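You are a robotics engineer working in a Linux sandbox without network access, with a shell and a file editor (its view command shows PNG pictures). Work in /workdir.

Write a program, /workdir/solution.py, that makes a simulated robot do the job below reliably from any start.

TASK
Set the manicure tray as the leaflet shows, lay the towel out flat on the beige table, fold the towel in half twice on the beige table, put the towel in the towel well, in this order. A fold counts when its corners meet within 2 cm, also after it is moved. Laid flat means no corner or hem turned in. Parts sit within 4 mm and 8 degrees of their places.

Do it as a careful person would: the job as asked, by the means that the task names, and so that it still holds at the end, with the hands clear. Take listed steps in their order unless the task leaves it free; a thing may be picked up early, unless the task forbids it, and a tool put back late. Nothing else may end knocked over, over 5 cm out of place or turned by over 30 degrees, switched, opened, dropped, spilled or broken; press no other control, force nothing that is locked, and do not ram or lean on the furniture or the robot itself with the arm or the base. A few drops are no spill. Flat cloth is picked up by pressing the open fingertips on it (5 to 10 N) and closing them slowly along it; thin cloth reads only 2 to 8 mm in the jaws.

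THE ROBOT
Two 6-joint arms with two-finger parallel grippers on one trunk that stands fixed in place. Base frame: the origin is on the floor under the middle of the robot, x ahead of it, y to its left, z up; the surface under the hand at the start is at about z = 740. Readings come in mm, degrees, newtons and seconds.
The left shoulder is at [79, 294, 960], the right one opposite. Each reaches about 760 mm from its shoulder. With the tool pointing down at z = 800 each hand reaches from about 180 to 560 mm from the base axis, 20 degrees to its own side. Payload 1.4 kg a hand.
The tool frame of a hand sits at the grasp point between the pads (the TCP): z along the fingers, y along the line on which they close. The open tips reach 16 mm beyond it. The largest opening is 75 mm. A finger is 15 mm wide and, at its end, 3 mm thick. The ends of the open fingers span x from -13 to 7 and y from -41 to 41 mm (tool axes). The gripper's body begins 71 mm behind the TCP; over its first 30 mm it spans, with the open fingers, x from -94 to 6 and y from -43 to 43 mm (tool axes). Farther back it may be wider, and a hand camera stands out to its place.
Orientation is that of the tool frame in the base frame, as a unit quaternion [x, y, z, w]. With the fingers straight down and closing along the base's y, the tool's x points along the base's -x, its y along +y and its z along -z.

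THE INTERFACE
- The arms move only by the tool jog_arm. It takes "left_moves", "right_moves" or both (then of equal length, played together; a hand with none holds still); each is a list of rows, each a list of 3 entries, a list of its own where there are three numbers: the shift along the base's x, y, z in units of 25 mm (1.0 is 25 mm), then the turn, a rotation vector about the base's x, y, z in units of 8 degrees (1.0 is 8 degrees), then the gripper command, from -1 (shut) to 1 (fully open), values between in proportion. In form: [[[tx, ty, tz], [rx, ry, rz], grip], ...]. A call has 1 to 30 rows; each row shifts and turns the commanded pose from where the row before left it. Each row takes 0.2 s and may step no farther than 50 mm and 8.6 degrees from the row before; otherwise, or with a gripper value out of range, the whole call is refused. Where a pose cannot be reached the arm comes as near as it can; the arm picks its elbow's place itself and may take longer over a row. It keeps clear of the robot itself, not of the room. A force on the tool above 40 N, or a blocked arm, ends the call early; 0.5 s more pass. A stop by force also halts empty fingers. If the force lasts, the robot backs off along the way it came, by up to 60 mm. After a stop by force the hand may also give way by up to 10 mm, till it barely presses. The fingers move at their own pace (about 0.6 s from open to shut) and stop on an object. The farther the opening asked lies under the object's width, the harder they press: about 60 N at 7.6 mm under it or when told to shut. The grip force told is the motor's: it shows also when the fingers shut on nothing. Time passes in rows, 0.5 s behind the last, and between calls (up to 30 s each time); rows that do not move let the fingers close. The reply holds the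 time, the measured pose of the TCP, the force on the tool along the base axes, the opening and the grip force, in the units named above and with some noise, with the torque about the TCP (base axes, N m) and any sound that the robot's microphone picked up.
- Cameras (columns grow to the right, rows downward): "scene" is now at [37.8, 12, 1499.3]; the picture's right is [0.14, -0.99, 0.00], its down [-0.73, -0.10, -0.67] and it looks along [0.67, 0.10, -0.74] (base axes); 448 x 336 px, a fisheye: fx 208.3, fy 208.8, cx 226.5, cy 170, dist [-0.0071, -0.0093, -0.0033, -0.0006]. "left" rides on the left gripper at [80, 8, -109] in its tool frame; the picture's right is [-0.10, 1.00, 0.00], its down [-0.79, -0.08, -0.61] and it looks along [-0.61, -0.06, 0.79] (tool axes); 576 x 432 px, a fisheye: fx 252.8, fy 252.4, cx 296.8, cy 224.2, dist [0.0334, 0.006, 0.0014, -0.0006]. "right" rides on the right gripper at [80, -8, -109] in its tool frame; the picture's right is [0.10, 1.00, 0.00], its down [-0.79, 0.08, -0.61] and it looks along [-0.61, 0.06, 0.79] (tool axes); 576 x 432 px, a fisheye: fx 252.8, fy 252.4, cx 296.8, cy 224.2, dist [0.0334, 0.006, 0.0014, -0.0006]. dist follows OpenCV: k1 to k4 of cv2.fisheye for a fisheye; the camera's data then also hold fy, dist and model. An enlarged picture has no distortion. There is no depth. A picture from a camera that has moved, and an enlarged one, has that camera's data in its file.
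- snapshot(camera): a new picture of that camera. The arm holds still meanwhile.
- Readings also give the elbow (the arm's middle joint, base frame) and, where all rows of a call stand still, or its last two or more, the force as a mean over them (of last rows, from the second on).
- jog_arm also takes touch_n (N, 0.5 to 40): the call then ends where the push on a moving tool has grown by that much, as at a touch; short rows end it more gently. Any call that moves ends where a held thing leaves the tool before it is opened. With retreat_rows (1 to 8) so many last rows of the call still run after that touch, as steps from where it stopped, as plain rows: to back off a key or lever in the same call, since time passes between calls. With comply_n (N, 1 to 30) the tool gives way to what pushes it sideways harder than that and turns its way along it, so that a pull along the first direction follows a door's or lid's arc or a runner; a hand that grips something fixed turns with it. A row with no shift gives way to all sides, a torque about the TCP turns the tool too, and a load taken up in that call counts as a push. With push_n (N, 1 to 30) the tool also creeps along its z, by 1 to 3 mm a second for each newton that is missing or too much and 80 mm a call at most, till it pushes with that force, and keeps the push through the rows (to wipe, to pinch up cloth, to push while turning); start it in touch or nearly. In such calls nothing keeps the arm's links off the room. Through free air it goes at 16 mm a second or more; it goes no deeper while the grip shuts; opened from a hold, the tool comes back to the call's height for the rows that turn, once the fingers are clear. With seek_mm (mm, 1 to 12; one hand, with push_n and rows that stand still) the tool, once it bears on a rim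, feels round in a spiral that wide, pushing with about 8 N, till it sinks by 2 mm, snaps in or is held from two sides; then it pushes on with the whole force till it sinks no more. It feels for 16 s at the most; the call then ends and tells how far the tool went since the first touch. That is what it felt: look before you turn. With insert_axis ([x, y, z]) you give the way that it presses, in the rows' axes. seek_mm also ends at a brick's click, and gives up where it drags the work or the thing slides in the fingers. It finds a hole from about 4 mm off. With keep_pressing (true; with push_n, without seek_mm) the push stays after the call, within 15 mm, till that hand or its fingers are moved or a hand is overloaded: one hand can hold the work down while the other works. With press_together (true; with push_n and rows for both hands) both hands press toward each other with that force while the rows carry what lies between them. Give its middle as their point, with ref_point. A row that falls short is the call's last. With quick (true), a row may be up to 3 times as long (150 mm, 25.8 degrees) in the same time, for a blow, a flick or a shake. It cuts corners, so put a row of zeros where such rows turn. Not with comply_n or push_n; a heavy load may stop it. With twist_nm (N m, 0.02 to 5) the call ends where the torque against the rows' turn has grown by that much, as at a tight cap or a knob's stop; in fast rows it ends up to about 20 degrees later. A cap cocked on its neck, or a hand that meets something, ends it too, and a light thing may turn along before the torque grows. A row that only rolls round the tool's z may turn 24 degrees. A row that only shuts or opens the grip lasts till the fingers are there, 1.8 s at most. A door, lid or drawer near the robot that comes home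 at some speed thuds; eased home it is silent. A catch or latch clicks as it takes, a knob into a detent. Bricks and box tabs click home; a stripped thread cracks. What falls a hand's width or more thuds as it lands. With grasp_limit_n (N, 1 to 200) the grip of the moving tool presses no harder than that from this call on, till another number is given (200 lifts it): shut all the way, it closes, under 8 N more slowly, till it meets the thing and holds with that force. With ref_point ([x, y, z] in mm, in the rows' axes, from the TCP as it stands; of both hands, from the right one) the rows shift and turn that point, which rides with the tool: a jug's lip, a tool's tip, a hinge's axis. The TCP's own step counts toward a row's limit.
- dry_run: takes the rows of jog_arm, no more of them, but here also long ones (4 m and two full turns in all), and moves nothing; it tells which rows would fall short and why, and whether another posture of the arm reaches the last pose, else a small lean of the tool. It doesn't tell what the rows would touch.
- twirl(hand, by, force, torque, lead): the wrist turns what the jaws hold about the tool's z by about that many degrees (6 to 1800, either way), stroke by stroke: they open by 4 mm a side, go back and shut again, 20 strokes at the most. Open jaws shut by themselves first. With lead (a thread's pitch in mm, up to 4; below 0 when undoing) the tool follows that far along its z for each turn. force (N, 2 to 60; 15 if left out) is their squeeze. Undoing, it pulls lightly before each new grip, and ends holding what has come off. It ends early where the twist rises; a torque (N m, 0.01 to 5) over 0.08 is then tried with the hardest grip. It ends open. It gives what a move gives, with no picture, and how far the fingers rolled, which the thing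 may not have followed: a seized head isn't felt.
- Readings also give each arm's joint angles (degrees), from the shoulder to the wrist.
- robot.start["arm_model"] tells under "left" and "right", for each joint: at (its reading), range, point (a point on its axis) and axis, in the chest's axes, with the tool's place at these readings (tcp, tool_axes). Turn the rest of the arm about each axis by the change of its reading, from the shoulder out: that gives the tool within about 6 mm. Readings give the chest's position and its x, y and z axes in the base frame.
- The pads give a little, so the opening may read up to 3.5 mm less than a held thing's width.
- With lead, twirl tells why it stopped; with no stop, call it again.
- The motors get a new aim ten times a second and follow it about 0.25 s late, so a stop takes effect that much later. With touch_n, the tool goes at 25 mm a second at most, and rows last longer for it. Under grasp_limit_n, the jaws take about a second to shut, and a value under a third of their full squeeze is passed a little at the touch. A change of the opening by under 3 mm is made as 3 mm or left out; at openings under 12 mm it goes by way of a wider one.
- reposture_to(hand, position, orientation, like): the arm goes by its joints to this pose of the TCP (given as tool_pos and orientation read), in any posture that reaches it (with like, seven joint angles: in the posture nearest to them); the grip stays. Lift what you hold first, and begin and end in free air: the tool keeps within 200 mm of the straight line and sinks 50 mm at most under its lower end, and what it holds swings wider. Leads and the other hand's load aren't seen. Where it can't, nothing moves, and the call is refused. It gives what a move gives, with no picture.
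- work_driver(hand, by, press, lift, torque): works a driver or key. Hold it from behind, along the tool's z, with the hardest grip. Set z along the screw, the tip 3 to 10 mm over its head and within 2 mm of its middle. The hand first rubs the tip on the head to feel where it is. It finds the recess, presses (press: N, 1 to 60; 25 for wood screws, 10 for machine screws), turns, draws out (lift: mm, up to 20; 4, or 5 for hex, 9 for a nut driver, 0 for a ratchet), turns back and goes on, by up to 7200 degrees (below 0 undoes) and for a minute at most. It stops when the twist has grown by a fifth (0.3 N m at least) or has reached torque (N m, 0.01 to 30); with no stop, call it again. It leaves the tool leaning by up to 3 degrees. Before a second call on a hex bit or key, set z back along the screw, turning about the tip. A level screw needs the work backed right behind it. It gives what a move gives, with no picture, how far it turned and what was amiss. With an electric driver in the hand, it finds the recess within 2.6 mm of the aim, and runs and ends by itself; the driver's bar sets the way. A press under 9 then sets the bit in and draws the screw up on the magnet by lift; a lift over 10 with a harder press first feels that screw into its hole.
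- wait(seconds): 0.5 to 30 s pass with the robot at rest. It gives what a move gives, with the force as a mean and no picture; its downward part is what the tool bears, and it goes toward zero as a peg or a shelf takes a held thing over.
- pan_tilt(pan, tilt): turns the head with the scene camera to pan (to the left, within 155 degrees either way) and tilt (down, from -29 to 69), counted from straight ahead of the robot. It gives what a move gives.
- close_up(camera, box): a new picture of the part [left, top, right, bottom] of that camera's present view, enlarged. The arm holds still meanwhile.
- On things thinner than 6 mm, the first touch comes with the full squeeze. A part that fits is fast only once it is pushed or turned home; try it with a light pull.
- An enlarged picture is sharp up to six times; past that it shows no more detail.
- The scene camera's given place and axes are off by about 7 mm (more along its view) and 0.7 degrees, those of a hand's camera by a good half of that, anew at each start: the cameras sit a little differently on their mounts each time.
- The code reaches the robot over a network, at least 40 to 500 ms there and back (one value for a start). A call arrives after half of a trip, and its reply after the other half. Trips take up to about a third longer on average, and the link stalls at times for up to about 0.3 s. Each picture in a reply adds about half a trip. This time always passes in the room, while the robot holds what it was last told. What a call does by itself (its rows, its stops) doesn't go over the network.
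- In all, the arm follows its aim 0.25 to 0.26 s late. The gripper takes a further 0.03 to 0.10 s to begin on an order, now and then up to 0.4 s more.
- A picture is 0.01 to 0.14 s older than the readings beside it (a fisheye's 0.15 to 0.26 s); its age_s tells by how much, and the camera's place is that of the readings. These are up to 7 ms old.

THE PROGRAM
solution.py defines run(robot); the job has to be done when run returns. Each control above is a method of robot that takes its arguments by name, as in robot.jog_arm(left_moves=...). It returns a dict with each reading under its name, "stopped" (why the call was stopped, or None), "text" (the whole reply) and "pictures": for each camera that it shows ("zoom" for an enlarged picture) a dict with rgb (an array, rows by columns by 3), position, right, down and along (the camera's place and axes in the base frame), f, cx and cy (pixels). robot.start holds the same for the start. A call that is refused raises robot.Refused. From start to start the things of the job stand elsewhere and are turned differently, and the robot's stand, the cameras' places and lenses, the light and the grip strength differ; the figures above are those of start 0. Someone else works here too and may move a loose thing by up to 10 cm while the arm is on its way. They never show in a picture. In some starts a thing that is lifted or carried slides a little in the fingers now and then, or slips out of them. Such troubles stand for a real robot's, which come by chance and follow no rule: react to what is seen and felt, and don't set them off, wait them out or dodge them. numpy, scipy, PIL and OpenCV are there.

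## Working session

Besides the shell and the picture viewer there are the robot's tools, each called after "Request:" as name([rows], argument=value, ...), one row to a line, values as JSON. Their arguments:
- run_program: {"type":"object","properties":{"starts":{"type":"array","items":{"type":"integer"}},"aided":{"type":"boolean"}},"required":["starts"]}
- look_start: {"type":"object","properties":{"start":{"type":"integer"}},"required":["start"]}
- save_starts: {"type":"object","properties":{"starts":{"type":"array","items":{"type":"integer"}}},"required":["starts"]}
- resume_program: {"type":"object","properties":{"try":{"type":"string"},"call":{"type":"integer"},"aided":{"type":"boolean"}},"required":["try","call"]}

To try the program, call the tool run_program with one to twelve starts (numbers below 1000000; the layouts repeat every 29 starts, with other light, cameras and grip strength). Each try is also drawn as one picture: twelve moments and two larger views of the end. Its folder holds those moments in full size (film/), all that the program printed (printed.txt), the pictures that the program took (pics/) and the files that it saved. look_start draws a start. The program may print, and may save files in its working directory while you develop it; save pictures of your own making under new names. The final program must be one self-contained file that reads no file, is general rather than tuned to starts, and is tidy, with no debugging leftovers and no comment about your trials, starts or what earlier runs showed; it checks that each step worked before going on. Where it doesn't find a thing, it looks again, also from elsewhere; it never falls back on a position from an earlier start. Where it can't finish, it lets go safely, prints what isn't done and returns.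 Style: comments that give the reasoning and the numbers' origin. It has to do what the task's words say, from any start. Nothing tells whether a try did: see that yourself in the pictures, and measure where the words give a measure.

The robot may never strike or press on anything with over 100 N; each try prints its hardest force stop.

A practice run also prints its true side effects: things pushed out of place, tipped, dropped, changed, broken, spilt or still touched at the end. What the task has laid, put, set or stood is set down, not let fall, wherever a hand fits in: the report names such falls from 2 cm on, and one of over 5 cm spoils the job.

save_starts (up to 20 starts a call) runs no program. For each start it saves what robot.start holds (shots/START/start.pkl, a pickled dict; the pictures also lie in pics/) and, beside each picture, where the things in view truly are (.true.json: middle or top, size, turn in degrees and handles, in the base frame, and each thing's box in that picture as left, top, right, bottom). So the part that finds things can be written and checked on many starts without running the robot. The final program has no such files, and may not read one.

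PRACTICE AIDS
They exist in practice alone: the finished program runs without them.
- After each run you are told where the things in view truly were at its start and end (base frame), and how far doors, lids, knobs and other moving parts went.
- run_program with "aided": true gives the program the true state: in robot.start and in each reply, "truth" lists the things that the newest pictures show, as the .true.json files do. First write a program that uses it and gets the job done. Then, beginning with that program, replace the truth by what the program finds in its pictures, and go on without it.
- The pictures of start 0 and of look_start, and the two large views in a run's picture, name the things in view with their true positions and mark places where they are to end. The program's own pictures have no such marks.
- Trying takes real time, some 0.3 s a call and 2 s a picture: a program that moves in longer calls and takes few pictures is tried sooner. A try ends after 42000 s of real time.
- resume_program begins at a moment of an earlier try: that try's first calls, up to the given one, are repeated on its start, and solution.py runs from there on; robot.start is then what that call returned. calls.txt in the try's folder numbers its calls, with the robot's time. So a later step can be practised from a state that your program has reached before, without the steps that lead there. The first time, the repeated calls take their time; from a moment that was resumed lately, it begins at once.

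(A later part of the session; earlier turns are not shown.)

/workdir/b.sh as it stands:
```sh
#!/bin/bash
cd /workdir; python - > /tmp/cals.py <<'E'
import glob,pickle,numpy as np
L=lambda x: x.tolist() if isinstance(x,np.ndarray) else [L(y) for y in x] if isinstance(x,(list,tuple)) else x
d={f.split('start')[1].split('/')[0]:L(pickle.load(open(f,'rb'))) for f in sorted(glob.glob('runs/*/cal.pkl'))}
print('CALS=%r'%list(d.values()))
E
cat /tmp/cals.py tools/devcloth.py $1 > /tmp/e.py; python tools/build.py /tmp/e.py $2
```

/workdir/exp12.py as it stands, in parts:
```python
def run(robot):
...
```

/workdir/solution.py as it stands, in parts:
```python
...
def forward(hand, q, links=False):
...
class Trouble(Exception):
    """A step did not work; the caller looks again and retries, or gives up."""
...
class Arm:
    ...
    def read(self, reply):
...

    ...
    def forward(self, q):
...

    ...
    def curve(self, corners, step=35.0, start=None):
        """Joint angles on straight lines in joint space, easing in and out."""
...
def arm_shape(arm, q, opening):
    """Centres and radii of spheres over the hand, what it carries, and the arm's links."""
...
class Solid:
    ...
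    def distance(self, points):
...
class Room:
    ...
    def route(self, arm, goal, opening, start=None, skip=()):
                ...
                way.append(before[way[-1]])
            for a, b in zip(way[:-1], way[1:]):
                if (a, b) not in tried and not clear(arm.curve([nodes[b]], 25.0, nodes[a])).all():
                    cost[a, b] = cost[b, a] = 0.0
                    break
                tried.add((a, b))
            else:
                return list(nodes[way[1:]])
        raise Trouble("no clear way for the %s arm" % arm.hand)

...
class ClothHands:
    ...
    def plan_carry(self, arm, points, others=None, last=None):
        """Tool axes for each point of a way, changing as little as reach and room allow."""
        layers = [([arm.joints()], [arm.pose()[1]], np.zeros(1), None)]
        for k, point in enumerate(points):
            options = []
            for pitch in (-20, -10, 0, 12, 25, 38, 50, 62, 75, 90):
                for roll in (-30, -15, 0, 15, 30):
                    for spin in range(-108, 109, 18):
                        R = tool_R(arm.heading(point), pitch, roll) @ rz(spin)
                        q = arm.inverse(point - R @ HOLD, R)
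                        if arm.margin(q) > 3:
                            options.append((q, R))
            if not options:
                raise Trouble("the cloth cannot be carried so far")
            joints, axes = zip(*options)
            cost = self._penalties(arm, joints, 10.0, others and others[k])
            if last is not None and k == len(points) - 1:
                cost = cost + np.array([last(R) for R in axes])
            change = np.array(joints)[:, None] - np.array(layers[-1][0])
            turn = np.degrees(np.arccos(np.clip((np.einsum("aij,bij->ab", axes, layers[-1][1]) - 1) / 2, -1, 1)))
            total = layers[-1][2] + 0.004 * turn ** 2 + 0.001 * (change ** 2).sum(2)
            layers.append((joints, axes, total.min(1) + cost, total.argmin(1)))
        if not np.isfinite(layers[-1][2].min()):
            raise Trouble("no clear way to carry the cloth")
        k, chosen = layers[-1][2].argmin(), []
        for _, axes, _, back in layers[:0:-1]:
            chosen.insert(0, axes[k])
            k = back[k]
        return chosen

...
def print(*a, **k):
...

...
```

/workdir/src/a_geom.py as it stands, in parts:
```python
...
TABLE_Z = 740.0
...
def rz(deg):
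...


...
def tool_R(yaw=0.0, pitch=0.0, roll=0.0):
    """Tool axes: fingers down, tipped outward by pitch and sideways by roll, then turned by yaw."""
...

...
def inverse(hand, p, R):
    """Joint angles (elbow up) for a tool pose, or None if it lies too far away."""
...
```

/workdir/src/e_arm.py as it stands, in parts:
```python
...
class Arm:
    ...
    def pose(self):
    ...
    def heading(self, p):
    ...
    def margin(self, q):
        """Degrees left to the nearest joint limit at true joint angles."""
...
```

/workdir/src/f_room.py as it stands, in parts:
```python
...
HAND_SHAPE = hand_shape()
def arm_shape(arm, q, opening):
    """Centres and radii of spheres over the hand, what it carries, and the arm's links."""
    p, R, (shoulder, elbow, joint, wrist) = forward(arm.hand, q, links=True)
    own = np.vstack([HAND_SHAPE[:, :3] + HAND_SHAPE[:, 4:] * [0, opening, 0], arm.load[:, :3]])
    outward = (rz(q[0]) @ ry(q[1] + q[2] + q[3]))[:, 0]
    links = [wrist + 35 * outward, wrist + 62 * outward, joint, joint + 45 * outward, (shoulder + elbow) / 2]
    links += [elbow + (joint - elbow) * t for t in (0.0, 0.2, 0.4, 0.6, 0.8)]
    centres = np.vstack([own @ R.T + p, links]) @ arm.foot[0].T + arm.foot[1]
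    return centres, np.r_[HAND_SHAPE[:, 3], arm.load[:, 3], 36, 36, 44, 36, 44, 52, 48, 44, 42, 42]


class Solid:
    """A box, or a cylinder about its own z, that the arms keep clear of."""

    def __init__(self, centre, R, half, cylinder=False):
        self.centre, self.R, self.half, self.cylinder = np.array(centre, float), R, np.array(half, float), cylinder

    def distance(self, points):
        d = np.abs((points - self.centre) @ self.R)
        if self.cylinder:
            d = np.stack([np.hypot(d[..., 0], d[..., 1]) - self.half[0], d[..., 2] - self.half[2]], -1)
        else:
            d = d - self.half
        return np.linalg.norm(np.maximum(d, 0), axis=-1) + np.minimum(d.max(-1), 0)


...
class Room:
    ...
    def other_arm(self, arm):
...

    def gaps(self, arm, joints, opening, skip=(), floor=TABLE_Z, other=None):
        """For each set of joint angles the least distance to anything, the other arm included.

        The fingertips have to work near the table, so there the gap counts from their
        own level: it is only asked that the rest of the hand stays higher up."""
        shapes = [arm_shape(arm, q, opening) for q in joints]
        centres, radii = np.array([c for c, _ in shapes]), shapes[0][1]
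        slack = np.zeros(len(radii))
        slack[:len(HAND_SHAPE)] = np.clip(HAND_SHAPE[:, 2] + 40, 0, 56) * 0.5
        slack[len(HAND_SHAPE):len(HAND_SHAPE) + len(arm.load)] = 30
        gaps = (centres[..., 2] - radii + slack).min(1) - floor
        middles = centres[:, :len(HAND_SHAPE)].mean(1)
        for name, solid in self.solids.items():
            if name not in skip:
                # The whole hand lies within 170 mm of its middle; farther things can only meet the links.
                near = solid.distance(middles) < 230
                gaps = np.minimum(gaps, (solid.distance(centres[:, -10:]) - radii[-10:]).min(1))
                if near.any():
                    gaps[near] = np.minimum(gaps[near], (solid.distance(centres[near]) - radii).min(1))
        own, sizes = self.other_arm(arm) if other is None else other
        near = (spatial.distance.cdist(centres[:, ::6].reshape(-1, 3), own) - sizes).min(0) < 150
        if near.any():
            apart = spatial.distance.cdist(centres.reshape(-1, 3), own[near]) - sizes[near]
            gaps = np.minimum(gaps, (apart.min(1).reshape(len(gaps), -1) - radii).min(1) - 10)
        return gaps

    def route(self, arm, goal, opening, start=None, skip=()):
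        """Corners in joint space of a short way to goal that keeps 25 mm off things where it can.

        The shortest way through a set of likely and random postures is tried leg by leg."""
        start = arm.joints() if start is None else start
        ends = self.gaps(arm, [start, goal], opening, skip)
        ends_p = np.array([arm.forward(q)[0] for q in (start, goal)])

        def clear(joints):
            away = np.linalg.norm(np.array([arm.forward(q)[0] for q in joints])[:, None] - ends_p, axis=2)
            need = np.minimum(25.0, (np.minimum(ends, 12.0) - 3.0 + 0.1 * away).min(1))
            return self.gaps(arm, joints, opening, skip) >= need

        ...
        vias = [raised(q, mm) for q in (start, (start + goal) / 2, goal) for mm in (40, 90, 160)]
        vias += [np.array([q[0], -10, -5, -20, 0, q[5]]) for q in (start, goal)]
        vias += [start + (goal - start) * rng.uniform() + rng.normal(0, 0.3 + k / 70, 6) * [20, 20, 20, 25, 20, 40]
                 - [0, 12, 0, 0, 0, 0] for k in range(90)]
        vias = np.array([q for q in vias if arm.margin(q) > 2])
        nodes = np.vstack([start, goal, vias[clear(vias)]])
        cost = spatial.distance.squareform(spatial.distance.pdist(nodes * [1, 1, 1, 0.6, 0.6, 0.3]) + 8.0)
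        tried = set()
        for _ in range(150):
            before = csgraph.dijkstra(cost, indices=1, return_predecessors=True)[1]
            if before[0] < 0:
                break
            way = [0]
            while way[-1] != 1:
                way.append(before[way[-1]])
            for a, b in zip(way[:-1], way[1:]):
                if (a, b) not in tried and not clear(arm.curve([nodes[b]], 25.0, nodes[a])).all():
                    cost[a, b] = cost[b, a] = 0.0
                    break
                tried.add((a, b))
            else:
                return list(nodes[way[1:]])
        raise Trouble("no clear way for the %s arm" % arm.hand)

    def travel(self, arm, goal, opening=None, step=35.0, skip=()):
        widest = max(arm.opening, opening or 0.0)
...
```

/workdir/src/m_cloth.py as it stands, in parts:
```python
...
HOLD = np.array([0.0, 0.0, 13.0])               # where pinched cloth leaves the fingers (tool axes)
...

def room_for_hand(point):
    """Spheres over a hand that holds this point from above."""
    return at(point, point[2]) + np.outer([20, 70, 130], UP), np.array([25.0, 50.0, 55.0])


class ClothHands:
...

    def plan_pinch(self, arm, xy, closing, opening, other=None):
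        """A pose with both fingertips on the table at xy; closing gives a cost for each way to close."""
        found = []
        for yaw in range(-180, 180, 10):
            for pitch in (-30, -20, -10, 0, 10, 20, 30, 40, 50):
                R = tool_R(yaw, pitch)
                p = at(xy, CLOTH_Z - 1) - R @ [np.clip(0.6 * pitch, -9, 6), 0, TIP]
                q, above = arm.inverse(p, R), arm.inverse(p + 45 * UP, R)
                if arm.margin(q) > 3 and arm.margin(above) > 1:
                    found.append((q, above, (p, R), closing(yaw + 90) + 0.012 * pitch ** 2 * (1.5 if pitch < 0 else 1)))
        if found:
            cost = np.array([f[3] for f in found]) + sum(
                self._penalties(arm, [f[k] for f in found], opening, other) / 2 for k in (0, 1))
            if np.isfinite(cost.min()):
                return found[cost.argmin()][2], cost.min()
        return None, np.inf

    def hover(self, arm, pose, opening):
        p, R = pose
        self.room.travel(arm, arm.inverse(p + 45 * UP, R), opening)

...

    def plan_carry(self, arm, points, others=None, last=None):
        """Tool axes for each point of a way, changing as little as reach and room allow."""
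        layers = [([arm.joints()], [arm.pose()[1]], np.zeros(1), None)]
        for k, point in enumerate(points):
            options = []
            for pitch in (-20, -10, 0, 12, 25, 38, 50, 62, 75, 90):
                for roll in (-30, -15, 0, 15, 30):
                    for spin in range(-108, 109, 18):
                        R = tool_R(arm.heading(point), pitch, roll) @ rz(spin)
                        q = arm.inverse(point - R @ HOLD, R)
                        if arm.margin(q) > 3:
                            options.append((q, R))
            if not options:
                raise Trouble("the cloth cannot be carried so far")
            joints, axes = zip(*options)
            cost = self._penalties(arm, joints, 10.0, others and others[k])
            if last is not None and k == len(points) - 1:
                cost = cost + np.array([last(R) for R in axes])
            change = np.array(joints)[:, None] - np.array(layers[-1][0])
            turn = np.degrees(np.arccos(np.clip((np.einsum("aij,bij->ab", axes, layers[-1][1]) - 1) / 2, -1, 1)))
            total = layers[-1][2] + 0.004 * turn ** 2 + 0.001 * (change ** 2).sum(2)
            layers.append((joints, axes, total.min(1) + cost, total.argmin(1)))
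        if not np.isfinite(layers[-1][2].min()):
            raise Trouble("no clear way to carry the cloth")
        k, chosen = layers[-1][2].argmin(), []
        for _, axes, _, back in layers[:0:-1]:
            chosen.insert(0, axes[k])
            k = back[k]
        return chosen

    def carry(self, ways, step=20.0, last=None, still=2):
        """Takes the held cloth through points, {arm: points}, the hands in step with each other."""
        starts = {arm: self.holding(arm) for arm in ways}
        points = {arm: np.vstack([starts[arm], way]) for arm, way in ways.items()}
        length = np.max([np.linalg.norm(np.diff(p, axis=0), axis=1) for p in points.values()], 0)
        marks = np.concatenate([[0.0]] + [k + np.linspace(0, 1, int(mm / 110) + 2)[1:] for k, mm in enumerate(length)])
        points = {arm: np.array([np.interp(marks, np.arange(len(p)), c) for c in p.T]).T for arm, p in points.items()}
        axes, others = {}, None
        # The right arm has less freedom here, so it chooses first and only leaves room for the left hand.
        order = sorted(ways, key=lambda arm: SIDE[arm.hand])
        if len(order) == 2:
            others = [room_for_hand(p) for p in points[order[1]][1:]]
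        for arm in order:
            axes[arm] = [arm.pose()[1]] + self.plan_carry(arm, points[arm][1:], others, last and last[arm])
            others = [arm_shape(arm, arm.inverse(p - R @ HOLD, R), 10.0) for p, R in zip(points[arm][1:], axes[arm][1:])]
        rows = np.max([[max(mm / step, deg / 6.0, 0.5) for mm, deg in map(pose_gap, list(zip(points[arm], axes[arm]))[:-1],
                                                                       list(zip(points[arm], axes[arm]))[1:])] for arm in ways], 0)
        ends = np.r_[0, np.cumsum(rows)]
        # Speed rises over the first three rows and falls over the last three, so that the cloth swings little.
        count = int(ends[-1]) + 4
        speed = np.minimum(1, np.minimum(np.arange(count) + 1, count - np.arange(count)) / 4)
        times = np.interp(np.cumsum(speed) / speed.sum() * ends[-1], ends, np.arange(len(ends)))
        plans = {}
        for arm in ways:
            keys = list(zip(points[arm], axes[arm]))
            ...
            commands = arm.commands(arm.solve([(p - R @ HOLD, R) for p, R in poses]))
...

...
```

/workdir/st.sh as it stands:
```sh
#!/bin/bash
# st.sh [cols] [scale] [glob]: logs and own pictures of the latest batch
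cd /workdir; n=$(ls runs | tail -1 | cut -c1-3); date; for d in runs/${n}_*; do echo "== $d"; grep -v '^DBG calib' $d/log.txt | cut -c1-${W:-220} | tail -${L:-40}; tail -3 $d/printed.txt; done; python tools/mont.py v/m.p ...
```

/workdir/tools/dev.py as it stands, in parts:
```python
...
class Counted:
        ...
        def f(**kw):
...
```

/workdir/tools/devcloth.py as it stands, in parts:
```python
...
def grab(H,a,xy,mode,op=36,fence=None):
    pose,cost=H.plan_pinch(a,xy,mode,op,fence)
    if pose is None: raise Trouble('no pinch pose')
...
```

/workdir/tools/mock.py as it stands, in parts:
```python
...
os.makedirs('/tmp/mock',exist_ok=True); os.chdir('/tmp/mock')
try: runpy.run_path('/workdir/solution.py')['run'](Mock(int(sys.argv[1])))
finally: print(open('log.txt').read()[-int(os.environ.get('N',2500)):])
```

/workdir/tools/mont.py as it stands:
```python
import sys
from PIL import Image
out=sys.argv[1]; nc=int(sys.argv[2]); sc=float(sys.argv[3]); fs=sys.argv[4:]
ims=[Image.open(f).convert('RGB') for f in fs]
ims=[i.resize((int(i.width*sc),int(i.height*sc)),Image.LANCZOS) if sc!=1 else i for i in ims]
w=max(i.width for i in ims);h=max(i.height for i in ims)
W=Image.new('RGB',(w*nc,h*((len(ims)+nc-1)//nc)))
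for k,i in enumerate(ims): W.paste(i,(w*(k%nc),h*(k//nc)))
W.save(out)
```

```bash
cd /workdir && cat > /tmp/dbg.py <<'E'
import re
s=open('/workdir/solution.py').read()
s=s.replace('''        raise Trouble("no clear way for the %s arm" % arm.hand)''','''        print('DBG',start,goal,ends,len(nodes),_)
        for q in arm.curve([goal],25.,start)[::2]:
            c,r=arm_shape(arm,q,opening); print(arm.forward(q)[0],{n:(round((s.distance(c)-r).min()),int((s.distance(c)-r).argmin())) for n,s in self.solids.items() if (s.distance(c)-r).min()<40})
        raise Trouble("no clear way for the %s arm" % arm.hand)''')
s=s.replace('''            raise Trouble("no clear way to carry the cloth")''','''            print(arm.hand,points,[l[2].min() for l in layers]); raise Trouble("no clear way to carry the cloth")''')
open('/workdir/solution.py','w').write(s)
E
python /tmp/dbg.py; N=1500 python tools/mock.py 0 2>/dev/null;  N=900 python tools/mock.py 2 2>/dev/null
```

```text
home [239.  164.3] 214.0 524.0
heap call 9 t 9 [[505, 284, 744], [421, 230, 743], [256, 173, 750], [459, 294, 762]] open 0.28 top 810.0 sides [100 174 236  50] area 239
 pinch left [280.4 181.8] cost 0 yaw 20 tilt 0 -> 5.5 [ 0.6  0.9 -0.6]
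kite call 23 t 43 [[505, 284, 744], [421, 230, 743], [256, 173, 750], [459, 294, 762]] open 0.28 top 810.0 sides [100 174 236  50] area 239
 pinch right [280.4 181.8] cost 6 yaw -180 tilt 0 -> 5.5 [ 0.4 -0.3  0.3]
 pinch left [482.  276.3] cost 0 yaw 20 tilt 0 -> 5.5 [ 0.6  0.9 -0.6]
force [ 0.6  0.9 -0.6] [ 0.4 -0.3  0.3]
peaks call 41 t 87 [[505, 284, 744], [421, 230, 743], [256, 173, 750], [459, 294, 762]] open 0.28 top 810.0 sides [100 174 236  50] area 239
 pinch left [445.6 273.9] cost 4 yaw 50 tilt 10 -> 5.5 [ 0.6  0.9 -0.6]
far 350
force [ 0.6  0.9 -0.6] [ 0.4 -0.3  0.3]
DBG [ 24.1  -2.9  57.5 -54.4  16.8 107.1] [  0. -45.   5. -35.   0.   0.] [31.  16.7] 22 57
[253.  395.7 821.7] {'beam': (39, 103)}
[267.4 394.4 836.4] {}
[284.2 391.7 856.5] {'sill': (32, 200)}
[303.2 386.7 885. ] {'sill': (22, 166)}
[321.7 378.5 923.3] {'sill': (30, 130)}
[335.7 366.9 970.7] {'sill': (37, 131)}
[ 341.3  352.9 1023.8] {'left foot': (40, 229)}
[ 337.1  338.7 1077.5] {'left foot': (35, 229)}
[ 324.7  326.1 1126.6] {'left foot': (29, 229)}
[ 307.7  316.5 1167.6] {'left foot': (25, 229)}
[ 290.1  309.9 1199.2] {'left foot': (21, 229)}
[ 274.4  305.7 1222.4] {'left foot': (19, 229)}
[ 260.7  302.9 1239.9] {'left foot': (17, 229)}

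p call 9 t 9 [[465, 215, 745], [364, 184, 743], [189, 192, 755], [416, 223, 757]] open 0.28 top 811.0 sides [105 175 229  50] area 243
 pinch left [213.8 186.7] cost 2 yaw -10 tilt 10 -> 5.5 [ 0.5  0.2 -0.2]
kite call 23 t 44 [[465, 215, 745], [364, 184, 743], [189, 192, 755], [416, 223, 757]] open 0.28 top 811.0 sides [105 175 229  50] area 243
 pinch right [213.8 186.7] cost 3 yaw -20 tilt 0 -> 5.5 [-0.2 -0.5 -0.3]
 pinch left [440.6 209.9] cost 1 yaw 10 tilt 0 -> 5.5 [ 0.5  0.2 -0.2]
left [[440.6 209.9 800. ]
 [500.7 265.4 853.3]
 [560.9 320.9 906.7]
 [621.  376.4 960. ]] [np.float64(0.0), np.float64(0.3587672756827752), np.float64(1.3781460469574116), np.float64(inf), np.float64(inf)]
 TROUBLE no clear way to carry the cloth
end call 42 t 84 [[465, 215, 745], [364, 184, 743], [189, 192, 755], [416, 223, 757]] open 0.28 top 811.0 sides [105 175 229  50] area 243
CK end call 42 t 84.3
```

```bash
cd /workdir && python - <<'E'
s=open('src/f_room.py').read()
s=s.replace("joint + 45 * outward, (shoulder + elbow) / 2]","joint + 45 * outward, (shoulder + 2 * elbow) / 3]")
a=s.index("    def gaps("); b=s.index("    def route(")
s=s[:a]+'''    def gaps(self, arm, joints, opening, skip=()):
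        """For each set of joint angles the least distance to anything, the other arm included."""
        shapes = arm_shapes(arm, joints, opening)
        return np.minimum(self.gaps_to_things(arm, shapes, skip), gaps_between(shapes, self.other_arm(arm)))

    def gaps_to_things(self, arm, shapes, skip=()):
        """The fingertips have to work near the table, so there the gap counts from their
        own level: it is only asked that the rest of the hand stays higher up."""
        centres, radii = shapes
        slack = np.zeros(len(radii))
        slack[:len(HAND_SHAPE)] = np.clip(HAND_SHAPE[:, 2] + 40, 0, 56) * 0.5
        slack[len(HAND_SHAPE):len(HAND_SHAPE) + len(arm.load)] = 30
        gaps = (centres[..., 2] - radii + slack).min(1) - TABLE_Z
        middles = centres[:, :len(HAND_SHAPE)].mean(1)
        for name, solid in self.solids.items():
            if name not in skip:
                # The whole hand lies within 170 mm of its middle; farther things can only meet the links.
                near = solid.distance(middles) < 230
                gaps = np.minimum(gaps, (solid.distance(centres[:, -10:]) - radii[-10:]).min(1))
                if near.any():
                    gaps[near] = np.minimum(gaps[near], (solid.distance(centres[near]) - radii).min(1))
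        return gaps

'''+s[b:]
s=s.replace('''class Solid:''','''def arm_shapes(arm, joints, opening):
    shapes = [arm_shape(arm, q, opening) for q in joints]
    return np.array([centres for centres, _ in shapes]), shapes[0][1]


def gaps_between(shapes, other):
    """Gaps from many postures of one arm to one of the other, less 10 mm for their sway."""
    centres, radii = shapes[0][:, ::-1], shapes[1][::-1]
    # Every third of the fingers' points will do for this.
    own, far = (np.nonzero((r > 0) | (np.arange(len(r)) % 3 == 0))[0] for r in (radii, other[1]))
    apart = spatial.distance.cdist(centres[:, own].reshape(-1, 3), other[0][far]) - other[1][far]
    return (apart.min(1).reshape(len(centres), -1) - radii[own]).min(1) - 10


class Solid:''').replace("centres, radii = shapes[0][:, ::-1], shapes[1][::-1]","centres, radii = shapes")
s=s.replace("start=None, skip=()):\n        \"\"\"Corners in joint space of a short way to goal that keeps 25 mm off things where it can.","start=None, skip=(), keep=25.0):\n        \"\"\"Corners in joint space of a short way to goal that keeps so many mm off things.")
s=s.replace("need = np.minimum(25.0,","need = np.minimum(keep,")
s=s.replace("for _ in range(150):","for _ in range(60):")
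s=s.replace('''                return list(nodes[way[1:]])
''','''                return list(nodes[way[1:]])
        if keep > 8:
            return self.route(arm, goal, opening, start, skip, keep - 9)
''')
open('src/f_room.py','w').write(s)
s=open('src/m_cloth.py').read()
a=s.index("def room_for_hand"); b=s.index("    def plan_pinch(")
s=s[:a]+'''def nearness(gaps):
    """Cost of coming near things; under 6 mm it outweighs all else."""
    return 0.04 * np.clip(25 - gaps, 0, None) ** 2 + 1000 * (gaps < 6)


def strain(arm, joints):
    """Cost of coming near the joints' limits."""
    return 0.15 * np.clip(10 - np.array([arm.margin(q) for q in joints]), 0, None) ** 2


class Carriage:
    """The postures in which an arm can hold cloth at each point of a way, and the best run through them."""

    def __init__(self, room, arm, points, last):
        self.layers = [(np.array([arm.joints()]), np.array([arm.pose()[1]]), None, None)]
        for point in points:
            options = [tool_R(arm.heading(point), pitch, roll) @ rz(spin) for pitch in (-20, -10, 0, 12, 25, 38, 50, 62, 75, 90)
                       for roll in (-30, -15, 0, 15, 30) for spin in range(-108, 109, 18)]
            options = [(arm.inverse(point - R @ HOLD, R), R) for R in options]
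            options = [(q, R) for q, R in options if arm.margin(q) > 3]
            if not options:
                raise Trouble("the cloth cannot be carried so far")
            joints, axes = map(np.array, zip(*options))
            shapes = arm_shapes(arm, joints, 10.0)
            self.layers.append((joints, axes, shapes, strain(arm, joints) + nearness(room.gaps_to_things(arm, shapes))))
        if last is not None:
            self.layers[-1][3][:] += [last(R) for R in axes]

    def choose(self, others=None):
        """Picks tool axes that change little and keep clear of the other arm's shapes."""
        best, backs = np.zeros(1), []
        for k, (joints, axes, shapes, cost) in enumerate(self.layers[1:]):
            cos = (np.einsum("aij,bij->ab", axes, self.layers[k][1]) - 1) / 2
            total = (best + 0.004 * np.degrees(np.arccos(np.clip(cos, -1, 1))) ** 2
                     + 0.001 * spatial.distance.cdist(joints, self.layers[k][0], "sqeuclidean"))
            best = total.min(1) + cost + (nearness(gaps_between(shapes, others[k])) if others else 0)
            backs.append(total.argmin(1))
        k, self.axes, self.shapes = best.argmin(), [], []
        for (_, axes, (centres, radii), _), back in zip(self.layers[:0:-1], backs[::-1]):
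            self.axes.insert(0, axes[k])
            self.shapes.insert(0, (centres[k], radii))
            k = back[k]
        return best.min() < 1000


class ClothHands:
    """Pinching, carrying and letting go of cloth with one hand or both."""

    def __init__(self, rig):
        self.rig, self.room = rig, rig.room

'''+s[b:]
a=s.index("        if found:\n"); b=s.index("    def hover(")
s=s[:a]+'''        if found:
            cost = np.array([f[3] for f in found])
            for joints in ([f[0] for f in found], [f[1] for f in found]):
                cost += (nearness(self.room.gaps(arm, joints, opening)) + strain(arm, joints)) / 2
            if cost.min() < 500:
                return found[cost.argmin()][2], cost.min()
        return None, np.inf

'''+s[b:]
s=s.replace("closing, opening, other=None):","closing, opening):")
a=s.index("    def plan_carry("); b=s.index("    def carry(")
s=s[:a]+s[b:]
a=s.index("        axes, others = {}, None\n"); b=s.index("        rows = np.max(")
s=s[:a]+'''        runs = [Carriage(self.room, arm, points[arm][1:], last and last[arm]) for arm in ways]
        if len(runs) == 1:
            clear = runs[0].choose([self.room.other_arm(*ways)] * len(marks))
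        else:
            # Each arm in turn makes the best of where the other has chosen to be.
            runs[1].choose()
            for k in range(4):
                clear = runs[k % 2].choose(runs[1 - k % 2].shapes)
        if not clear:
            raise Trouble("no clear way to carry the cloth")
        axes = {arm: [arm.pose()[1]] + run.axes for arm, run in zip(ways, runs)}
'''+s[b:]
open('src/m_cloth.py','w').write(s)
s=open('tools/devcloth.py').read().replace("H.plan_pinch(a,xy,mode,op,fence)","H.plan_pinch(a,xy,mode,op)")
open('tools/devcloth.py','w').write(s)
E
./b.sh exp12.py && time N=400 python tools/mock.py 0; N=500 python tools/mock.py 2;  N=400 python tools/mock.py 25
```

```text
, 284, 744], [421, 230, 743], [256, 173, 750], [459, 294, 762]] open 0.28 top 810.0 sides [100 174 236  50] area 239
 pinch left [445.6 273.9] cost 2 yaw 60 tilt 10 -> 5.5 [ 0.6  0.9 -0.6]
far 350
force [ 0.6  0.9 -0.6] [ 0.4 -0.3  0.3]
end call 58 t 133 [[505, 284, 744], [421, 230, 743], [256, 173, 750], [459, 294, 762]] open 0.28 top 810.0 sides [100 174 236  50] area 239
CK end call 58 t 133.0

> 5.5 [ 0.5  0.2 -0.2]
force [ 0.5  0.2 -0.2] [-0.2 -0.5 -0.3]
peaks call 40 t 87 [[465, 215, 745], [364, 184, 743], [189, 192, 755], [416, 223, 757]] open 0.28 top 811.0 sides [105 175 229  50] area 243
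 pinch left [394.4 212.4] cost 9 yaw 30 tilt 20 -> 5.5 [ 0.5  0.2 -0.2]
far 350
force [ 0.5  0.2 -0.2] [-0.2 -0.5 -0.3]
end call 57 t 133 [[465, 215, 745], [364, 184, 743], [189, 192, 755], [416, 223, 757]] open 0.28 top 811.0 sides [105 175 229  50] area 243
CK end call 57 t 133.10000000000002

532, 251, 743], [360, 204, 747], [575, 312, 763]] open 0.29 top 808.0 sides [ 99 177 240  50] area 163
 pinch left [555.4 297.6] cost 1 yaw 40 tilt 10 -> 5.5 [ 0.3  0.1 -0.9]
far 279.3468000499993
force [ 0.3  0.1 -0.9] [ 0.4  0.  -0.6]
end call 57 t 130 [[619, 299, 744], [532, 251, 743], [360, 204, 747], [575, 312, 763]] open 0.29 top 808.0 sides [ 99 177 240  50] area 163
CK end call 57 t 130.9

real	0m9.357s
user	0m8.989s
sys	0m0.576s
```

Request:
run_program(starts=[0,2,7,25], aided=true)

```text
start 0: the program ran to its end; ended at 147 s after 54 calls; force stops 0; side effects: none; picture: runs/021_start0/film.png
truly, at the start (base frame, mm): manicure tray middle [425.0, 16.0, 752.0], turned -89.0 degrees; hand lotion bottle middle [605.0, -326.0, 768.0], turned -117.0 degrees; cleanser bottle middle [430.0, -504.0, 782.0], turned 74.0 degrees; shine block middle [542.0, -382.0, 782.0], turned 152.0 degrees; salon file middle [522.0, -215.0, 805.0], turned -90.0 degrees; soaking cup middle [308.0, -430.0, 761.0], turned -95.0 degrees; cuticle cream jar middle [244.0, -225.0, 766.0], turned -176.0 degrees; dappen pot middle [470.0, -406.0, 758.0], turned 161.0 degrees; cuticle pusher middle [375.0, -295.0, 806.0], turned -90.0 degrees; towel middle [410.0, 228.0, 764.0], its own corners [[500.0, 294.0, 744.0], [417.0, 238.0, 743.0], [254.0, 177.0, 750.0], [454.0, 303.0, 762.0]], 28% lying open; beige table top [627.0, -390.0, 740.0], turned -90.0 degrees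; towel well top [363.0, 15.0, 746.0], turned -89.0 degrees; manicure board middle [410.0, -255.0, 754.0], turned -90.0 degrees
truly, at the end (base frame, mm): manicure tray middle [425.0, 16.0, 752.0], turned -89.0 degrees; hand lotion bottle middle [605.0, -326.0, 768.0], turned -117.0 degrees; cleanser bottle middle [430.0, -504.0, 782.0], turned 74.0 degrees; shine block middle [542.0, -382.0, 782.0], turned 152.0 degrees; salon file middle [522.0, -215.0, 805.0], turned -90.0 degrees; soaking cup middle [308.0, -430.0, 761.0], turned -95.0 degrees; cuticle cream jar middle [244.0, -225.0, 766.0], turned -176.0 degrees; dappen pot middle [470.0, -406.0, 758.0], turned 161.0 degrees; cuticle pusher middle [375.0, -295.0, 806.0], turned -90.0 degrees; towel middle [436.0, 214.0, 747.0], its own corners [[643.0, 207.0, 746.0], [533.0, 261.0, 743.0], [230.0, 156.0, 757.0], [358.0, 376.0, 750.0]], 67% lying open; beige table top [627.0, -390.0, 740.0], turned -90.0 degrees; towel well top [363.0, 15.0, 746.0], turned -89.0 degrees

start 2: the program ran to its end; ended at 181 s after 55 calls; force stops 0; side effects: none; picture: runs/021_start2/film.png
truly, at the start (base frame, mm): manicure tray middle [395.0, -58.0, 752.0], turned -5.0 degrees; hand lotion bottle middle [490.0, -350.0, 797.0], turned 58.0 degrees; cleanser bottle middle [382.0, -529.0, 782.0], turned 90.0 degrees; shine block middle [285.0, -410.0, 790.0], turned -176.0 degrees; salon file middle [466.0, -303.0, 805.0], turned -89.0 degrees; soaking cup middle [197.0, -516.0, 761.0], turned 81.0 degrees; cuticle cream jar middle [536.0, -460.0, 762.0], turned -140.0 degrees; dappen pot middle [444.0, -489.0, 758.0], turned -60.0 degrees; cuticle pusher middle [319.0, -385.0, 806.0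], turned -89.0 degrees; towel middle [360.0, 171.0, 764.0], its own corners [[473.0, 206.0, 745.0], [372.0, 177.0, 743.0], [197.0, 188.0, 755.0], [425.0, 215.0, 757.0]], 28% lying open; beige table top [577.0, -490.0, 740.0], turned -90.0 degrees; towel well top [390.0, -120.0, 746.0], turned -5.0 degrees; manicure board middle [354.0, -344.0, 754.0], turned -89.0 degrees
truly, at the end (base frame, mm): manicure tray middle [395.0, -58.0, 752.0], turned -5.0 degrees; hand lotion bottle middle [490.0, -350.0, 797.0], turned 58.0 degrees; cleanser bottle middle [382.0, -529.0, 782.0], turned 90.0 degrees; shine block middle [285.0, -410.0, 790.0], turned -176.0 degrees; salon file middle [466.0, -303.0, 805.0], turned -89.0 degrees; soaking cup middle [197.0, -516.0, 761.0], turned 81.0 degrees; cuticle cream jar middle [536.0, -460.0, 762.0], turned -140.0 degrees; dappen pot middle [444.0, -489.0, 758.0], turned -60.0 degrees; cuticle pusher middle [319.0, -385.0, 806.0], turned -89.0 degrees; towel middle [430.0, 193.0, 753.0], its own corners [[629.0, 205.0, 743.0], [475.0, 180.0, 743.0], [241.0, 143.0, 743.0], [416.0, 224.0, 743.0]], 39% lying open; towel well top [390.0, -120.0, 746.0], turned -5.0 degrees

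start 7: the program ran to its end; ended at 167 s after 59 calls; force stops 0; side effects: none; picture: runs/021_start7/film.png
truly, at the start (base frame, mm): manicure tray middle [424.0, 35.0, 752.0], turned -157.0 degrees; hand lotion bottle middle [531.0, -418.0, 789.0], turned 126.0 degrees; cleanser bottle middle [388.0, -378.0, 755.0], turned 1.0 degrees; shine block middle [341.0, -256.0, 790.0], turned 56.0 degrees; salon file middle [523.0, -215.0, 805.0], turned -90.0 degrees; soaking cup middle [272.0, -341.0, 766.0], turned -170.0 degrees; cuticle cream jar middle [461.0, -367.0, 762.0], turned -144.0 degrees; dappen pot middle [293.0, -261.0, 766.0], turned -168.0 degrees; cuticle pusher middle [375.0, -295.0, 806.0], turned -90.0 degrees; towel middle [515.0, 238.0, 768.0], its own corners [[599.0, 310.0, 744.0], [519.0, 248.0, 743.0], [372.0, 165.0, 763.0], [547.0, 315.0, 751.0]], 23% lying open; beige table top [627.0, -390.0, 740.0], turned -90.0 degrees; towel well top [400.0, 92.0, 746.0], turned -157.0 degrees; manicure board middle [410.0, -255.0, 754.0], turned -90.0 degrees
truly, at the end (base frame, mm): manicure tray middle [424.0, 35.0, 752.0], turned -157.0 degrees; hand lotion bottle middle [531.0, -418.0, 789.0], turned 126.0 degrees; cleanser bottle middle [388.0, -378.0, 755.0], turned 1.0 degrees; shine block middle [341.0, -256.0, 790.0], turned 56.0 degrees; salon file middle [523.0, -215.0, 805.0], turned -90.0 degrees; soaking cup middle [272.0, -341.0, 766.0], turned -170.0 degrees; cuticle cream jar middle [461.0, -367.0, 762.0], turned -144.0 degrees; dappen pot middle [293.0, -261.0, 766.0], turned -168.0 degrees; cuticle pusher middle [375.0, -295.0, 806.0], turned -90.0 degrees; towel middle [433.0, 308.0, 751.0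], its own corners [[647.0, 288.0, 746.0], [482.0, 418.0, 748.0], [221.0, 300.0, 755.0], [361.0, 395.0, 749.0]], 44% lying open; beige table top [627.0, -390.0, 740.0], turned -90.0 degrees; towel well top [400.0, 92.0, 746.0], turned -157.0 degrees

start 25: the program ran to its end; ended at 166 s after 51 calls; force stops 0; side effects: none; picture: runs/021_start25/film.png
truly, at the start (base frame, mm): manicure tray middle [508.0, -10.0, 752.0], turned -1.0 degrees; hand lotion bottle middle [351.0, -535.0, 789.0], turned 96.0 degrees; cleanser bottle middle [530.0, -276.0, 790.0], turned 29.0 degrees; shine block middle [528.0, -445.0, 752.0], turned 0.0 degrees; salon file middle [573.0, -265.0, 805.0], turned -90.0 degrees; soaking cup middle [312.0, -436.0, 761.0], turned -35.0 degrees; cuticle cream jar middle [379.0, -240.0, 770.0], turned 88.0 degrees; dappen pot middle [612.0, -430.0, 758.0], turned -22.0 degrees; cuticle pusher middle [425.0, -345.0, 806.0], turned -90.0 degrees; towel middle [517.0, 248.0, 763.0], its own corners [[613.0, 309.0, 744.0], [527.0, 258.0, 743.0], [357.0, 207.0, 747.0], [568.0, 321.0, 763.0]], 29% lying open; beige table top [678.0, -440.0, 740.0], turned -90.0 degrees; towel well top [507.0, -72.0, 746.0], turned -1.0 degrees; manicure board middle [460.0, -305.0, 754.0], turned -90.0 degrees
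truly, at the end (base frame, mm): manicure tray middle [508.0, -10.0, 752.0], turned -1.0 degrees; hand lotion bottle middle [351.0, -535.0, 789.0], turned 96.0 degrees; cleanser bottle middle [530.0, -276.0, 790.0], turned 29.0 degrees; shine block middle [528.0, -445.0, 752.0], turned 0.0 degrees; salon file middle [573.0, -265.0, 805.0], turned -90.0 degrees; soaking cup middle [312.0, -436.0, 761.0], turned -35.0 degrees; cuticle cream jar middle [379.0, -240.0, 770.0], turned 88.0 degrees; dappen pot middle [612.0, -430.0, 758.0], turned -22.0 degrees; cuticle pusher middle [425.0, -345.0, 806.0], turned -90.0 degrees; towel middle [482.0, 238.0, 754.0], its own corners [[529.0, 239.0, 743.0], [605.0, 163.0, 761.0], [293.0, 198.0, 756.0], [437.0, 230.0, 743.0]], 39% lying open; beige table top [678.0, -440.0, 740.0], turned -90.0 degrees; towel well top [507.0, -72.0, 746.0], turned -1.0 degrees
```

```bash
cd /workdir && L=30 ./st.sh 7 0.75
```

```text
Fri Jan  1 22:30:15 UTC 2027
== runs/021_start0
home [247.  164.3] 222.0 518.0
heap call 9 t 11 [[505, 284, 744], [421, 230, 743], [256, 173, 750], [459, 294, 762]] open 0.28 top 810.0 sides [100 174 236  50] area 247
 pinch left [280.6 181.4] cost 0 yaw 20 tilt 0 -> 5.2 [ 0.2 -0.5 10.3]
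kite call 21 t 52 [[607, 296, 744], [578, 161, 743], [254, 178, 767], [408, 321, 742]] open 0.57 top 791.0 sides [138 326 212 201] area 499
 pinch right [276.2 189.9] cost 10 yaw 50 tilt 20 -> 7.1 [2.  3.7 8.2]
 pinch left [584.3 288.8] cost 5 yaw 20 tilt 20 -> 7.0 [2.3 0.6 8.6]
force [9.7 0.4 0.7] [-2.4 -9.4  0. ]
peaks call 38 t 111 [[649, 189, 746], [540, 249, 743], [256, 159, 768], [376, 364, 750]] open 0.52 top 787.0 sides [123 299 238 323] area 307
 pinch left [380.1 339.7] cost 0 yaw 100 tilt 0 -> 0.0 [-0.4 -0.9 11.6]
far 343.5006953393271
 TROUBLE the arm stopped: stopped in row 5 (left hand): the held thing left the tool; the commanded pose is now the measured one
end call 54 t 146 [[646, 193, 746], [537, 250, 743], [232, 152, 757], [365, 369, 750]] open 0.67 top 768.0 sides [122 320 254 331] area 559
CK end call 54 t 146.7
== runs/021_start2
home [235.  145.8] 186.0 436.0
heap call 9 t 13 [[465, 215, 745], [364, 184, 743], [189, 192, 755], [416, 223, 757]] open 0.28 top 811.0 sides [105 175 229  50] area 238
 pinch left [214.1 188.1] cost 2 yaw -10 tilt 10 -> 5.2 [1.3 0.4 9.2]
kite call 22 t 63 [[557, 254, 746], [561, 226, 743], [238, 161, 751], [403, 310, 743]] open 0.41 top 787.0 sides [ 28 329 221 163] area 353
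 pinch right [260.2 174.2] cost 9 yaw 50 tilt 10 -> 4.4 [-3.7 -8.4  9.1]
 pinch left [532.5 251.9] cost 5 yaw 10 tilt 20 -> 0.0 [-2.8  0.   8.1]
force [ 1.4 -0.4 -2.6] [ -5.2 -10.3  -0.4]
peaks call 39 t 121 [[456, 319, 746], [302, 276, 743], [236, 147, 760], [235, 367, 743]] open 0.36 top 782.0 sides [159 146 220 225] area 213
 pinch left [255.6 352.5] cost 0 yaw -30 tilt 0 -> 0.0 [ 1.4 -0.9  9.6]
far 350
force [-8.7 -0.9 -4.4] [-9.6 -5.9 -1.9]
end call 55 t 179 [[621, 216, 743], [467, 189, 743], [234, 147, 743], [407, 232, 743]] open 0.39 top 788.0 sides [156 236 192 213] area 318
CK end call 55 t 179.1
== runs/021_start25
home [297.  179.1] 272.0 472.0
heap call 9 t 12 [[619, 299, 744], [532, 251, 743], [360, 204, 747], [575, 312, 763]] open 0.29 top 808.0 sides [ 99 177 240  50] area 266
 pinch left [385.1 211.2] cost 0 yaw 10 tilt 0 -> 5.8 [0.4 1.  7.5]
kite call 20 t 55 [[661, 235, 746], [621, 274, 758], [299, 188, 746], [457, 360, 743]] open 0.45 top 772.0 sides [ 57 333 233 239] area 388
 pinch right [320.4 202.3] cost 11 yaw 30 tilt 30 -> 6.0 [0.2 4.4 7.1]
 pinch left [636.9 234.9] cost 17 yaw -10 tilt 30 -> 4.0 [1.6 0.4 7.1]
force [-11.2  -1.5  -2.5] [ -5.2 -10.6  -0.3]
peaks call 35 t 111 [[706, 202, 750], [619, 230, 754], [303, 185, 770], [442, 379, 748]] open 0.49 top 780.0 sides [ 91 319 240 318] area 287
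 pinch left [445.5 354.9] cost 0 yaw -80 tilt 0 -> 0.0 [1.5 0.7 8.7]
far 279.8653105060214
force [-6.5  0.3 -3. ] [-10.   -8.3  -3.5]
end call 51 t 164 [[533, 232, 743], [607, 153, 761], [296, 197, 756], [441, 225, 743]] open 0.39 top 779.0 sides [108 313 148  92] area 333
CK end call 51 t 164.3
== runs/021_start7
home [235.  243.8] 208.0 522.0
heap call 9 t 13 [[592, 303, 744], [511, 242, 743], [362, 162, 763], [540, 309, 751]] open 0.23 top 811.0 sides [101 169 230  52] area 210
 pinch left [504.  231.6] cost 0 yaw -0 tilt 0 -> 11.0 [ 2.6  0.2 11.3]
moved call 20 t 44 [[602, 273, 756], [513, 234, 743], [373, 275, 743], [556, 359, 743]] open 0.33 top 792.0 sides [ 98 145 200  98] area 303
 pinch left [390.9 293.2] cost 0 yaw 50 tilt 0 -> 4.8 [-0.5  0.3  8.6]
kite call 33 t 90 [[590, 403, 753], [565, 268, 743], [232, 256, 753], [445, 362, 743]] open 0.64 top 768.0 sides [138 333 237 151] area 552
 pinch right [253.4 269.9] cost 26 yaw 70 tilt 30 -> 4.5 [-2.2 -8.4  7.5]
 pinch left [566.  407.6] cost 5 yaw -10 tilt 20 -> 4.8 [-4.7 -1.8  4.9]
force [-0.9  0.8 -3. ] [ -4.2 -12.1  -1. ]
 TROUBLE the arm stopped: stopped in row 23 (left hand): the held thing left the tool; the commanded pose is now the measured one
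end call 59 t 165 [[639, 280, 746], [476, 413, 748], [214, 299, 755], [355, 392, 749]] open 0.44 top 770.0 sides [210 286 169 305] area 366
CK end call 59 t 165.6
```

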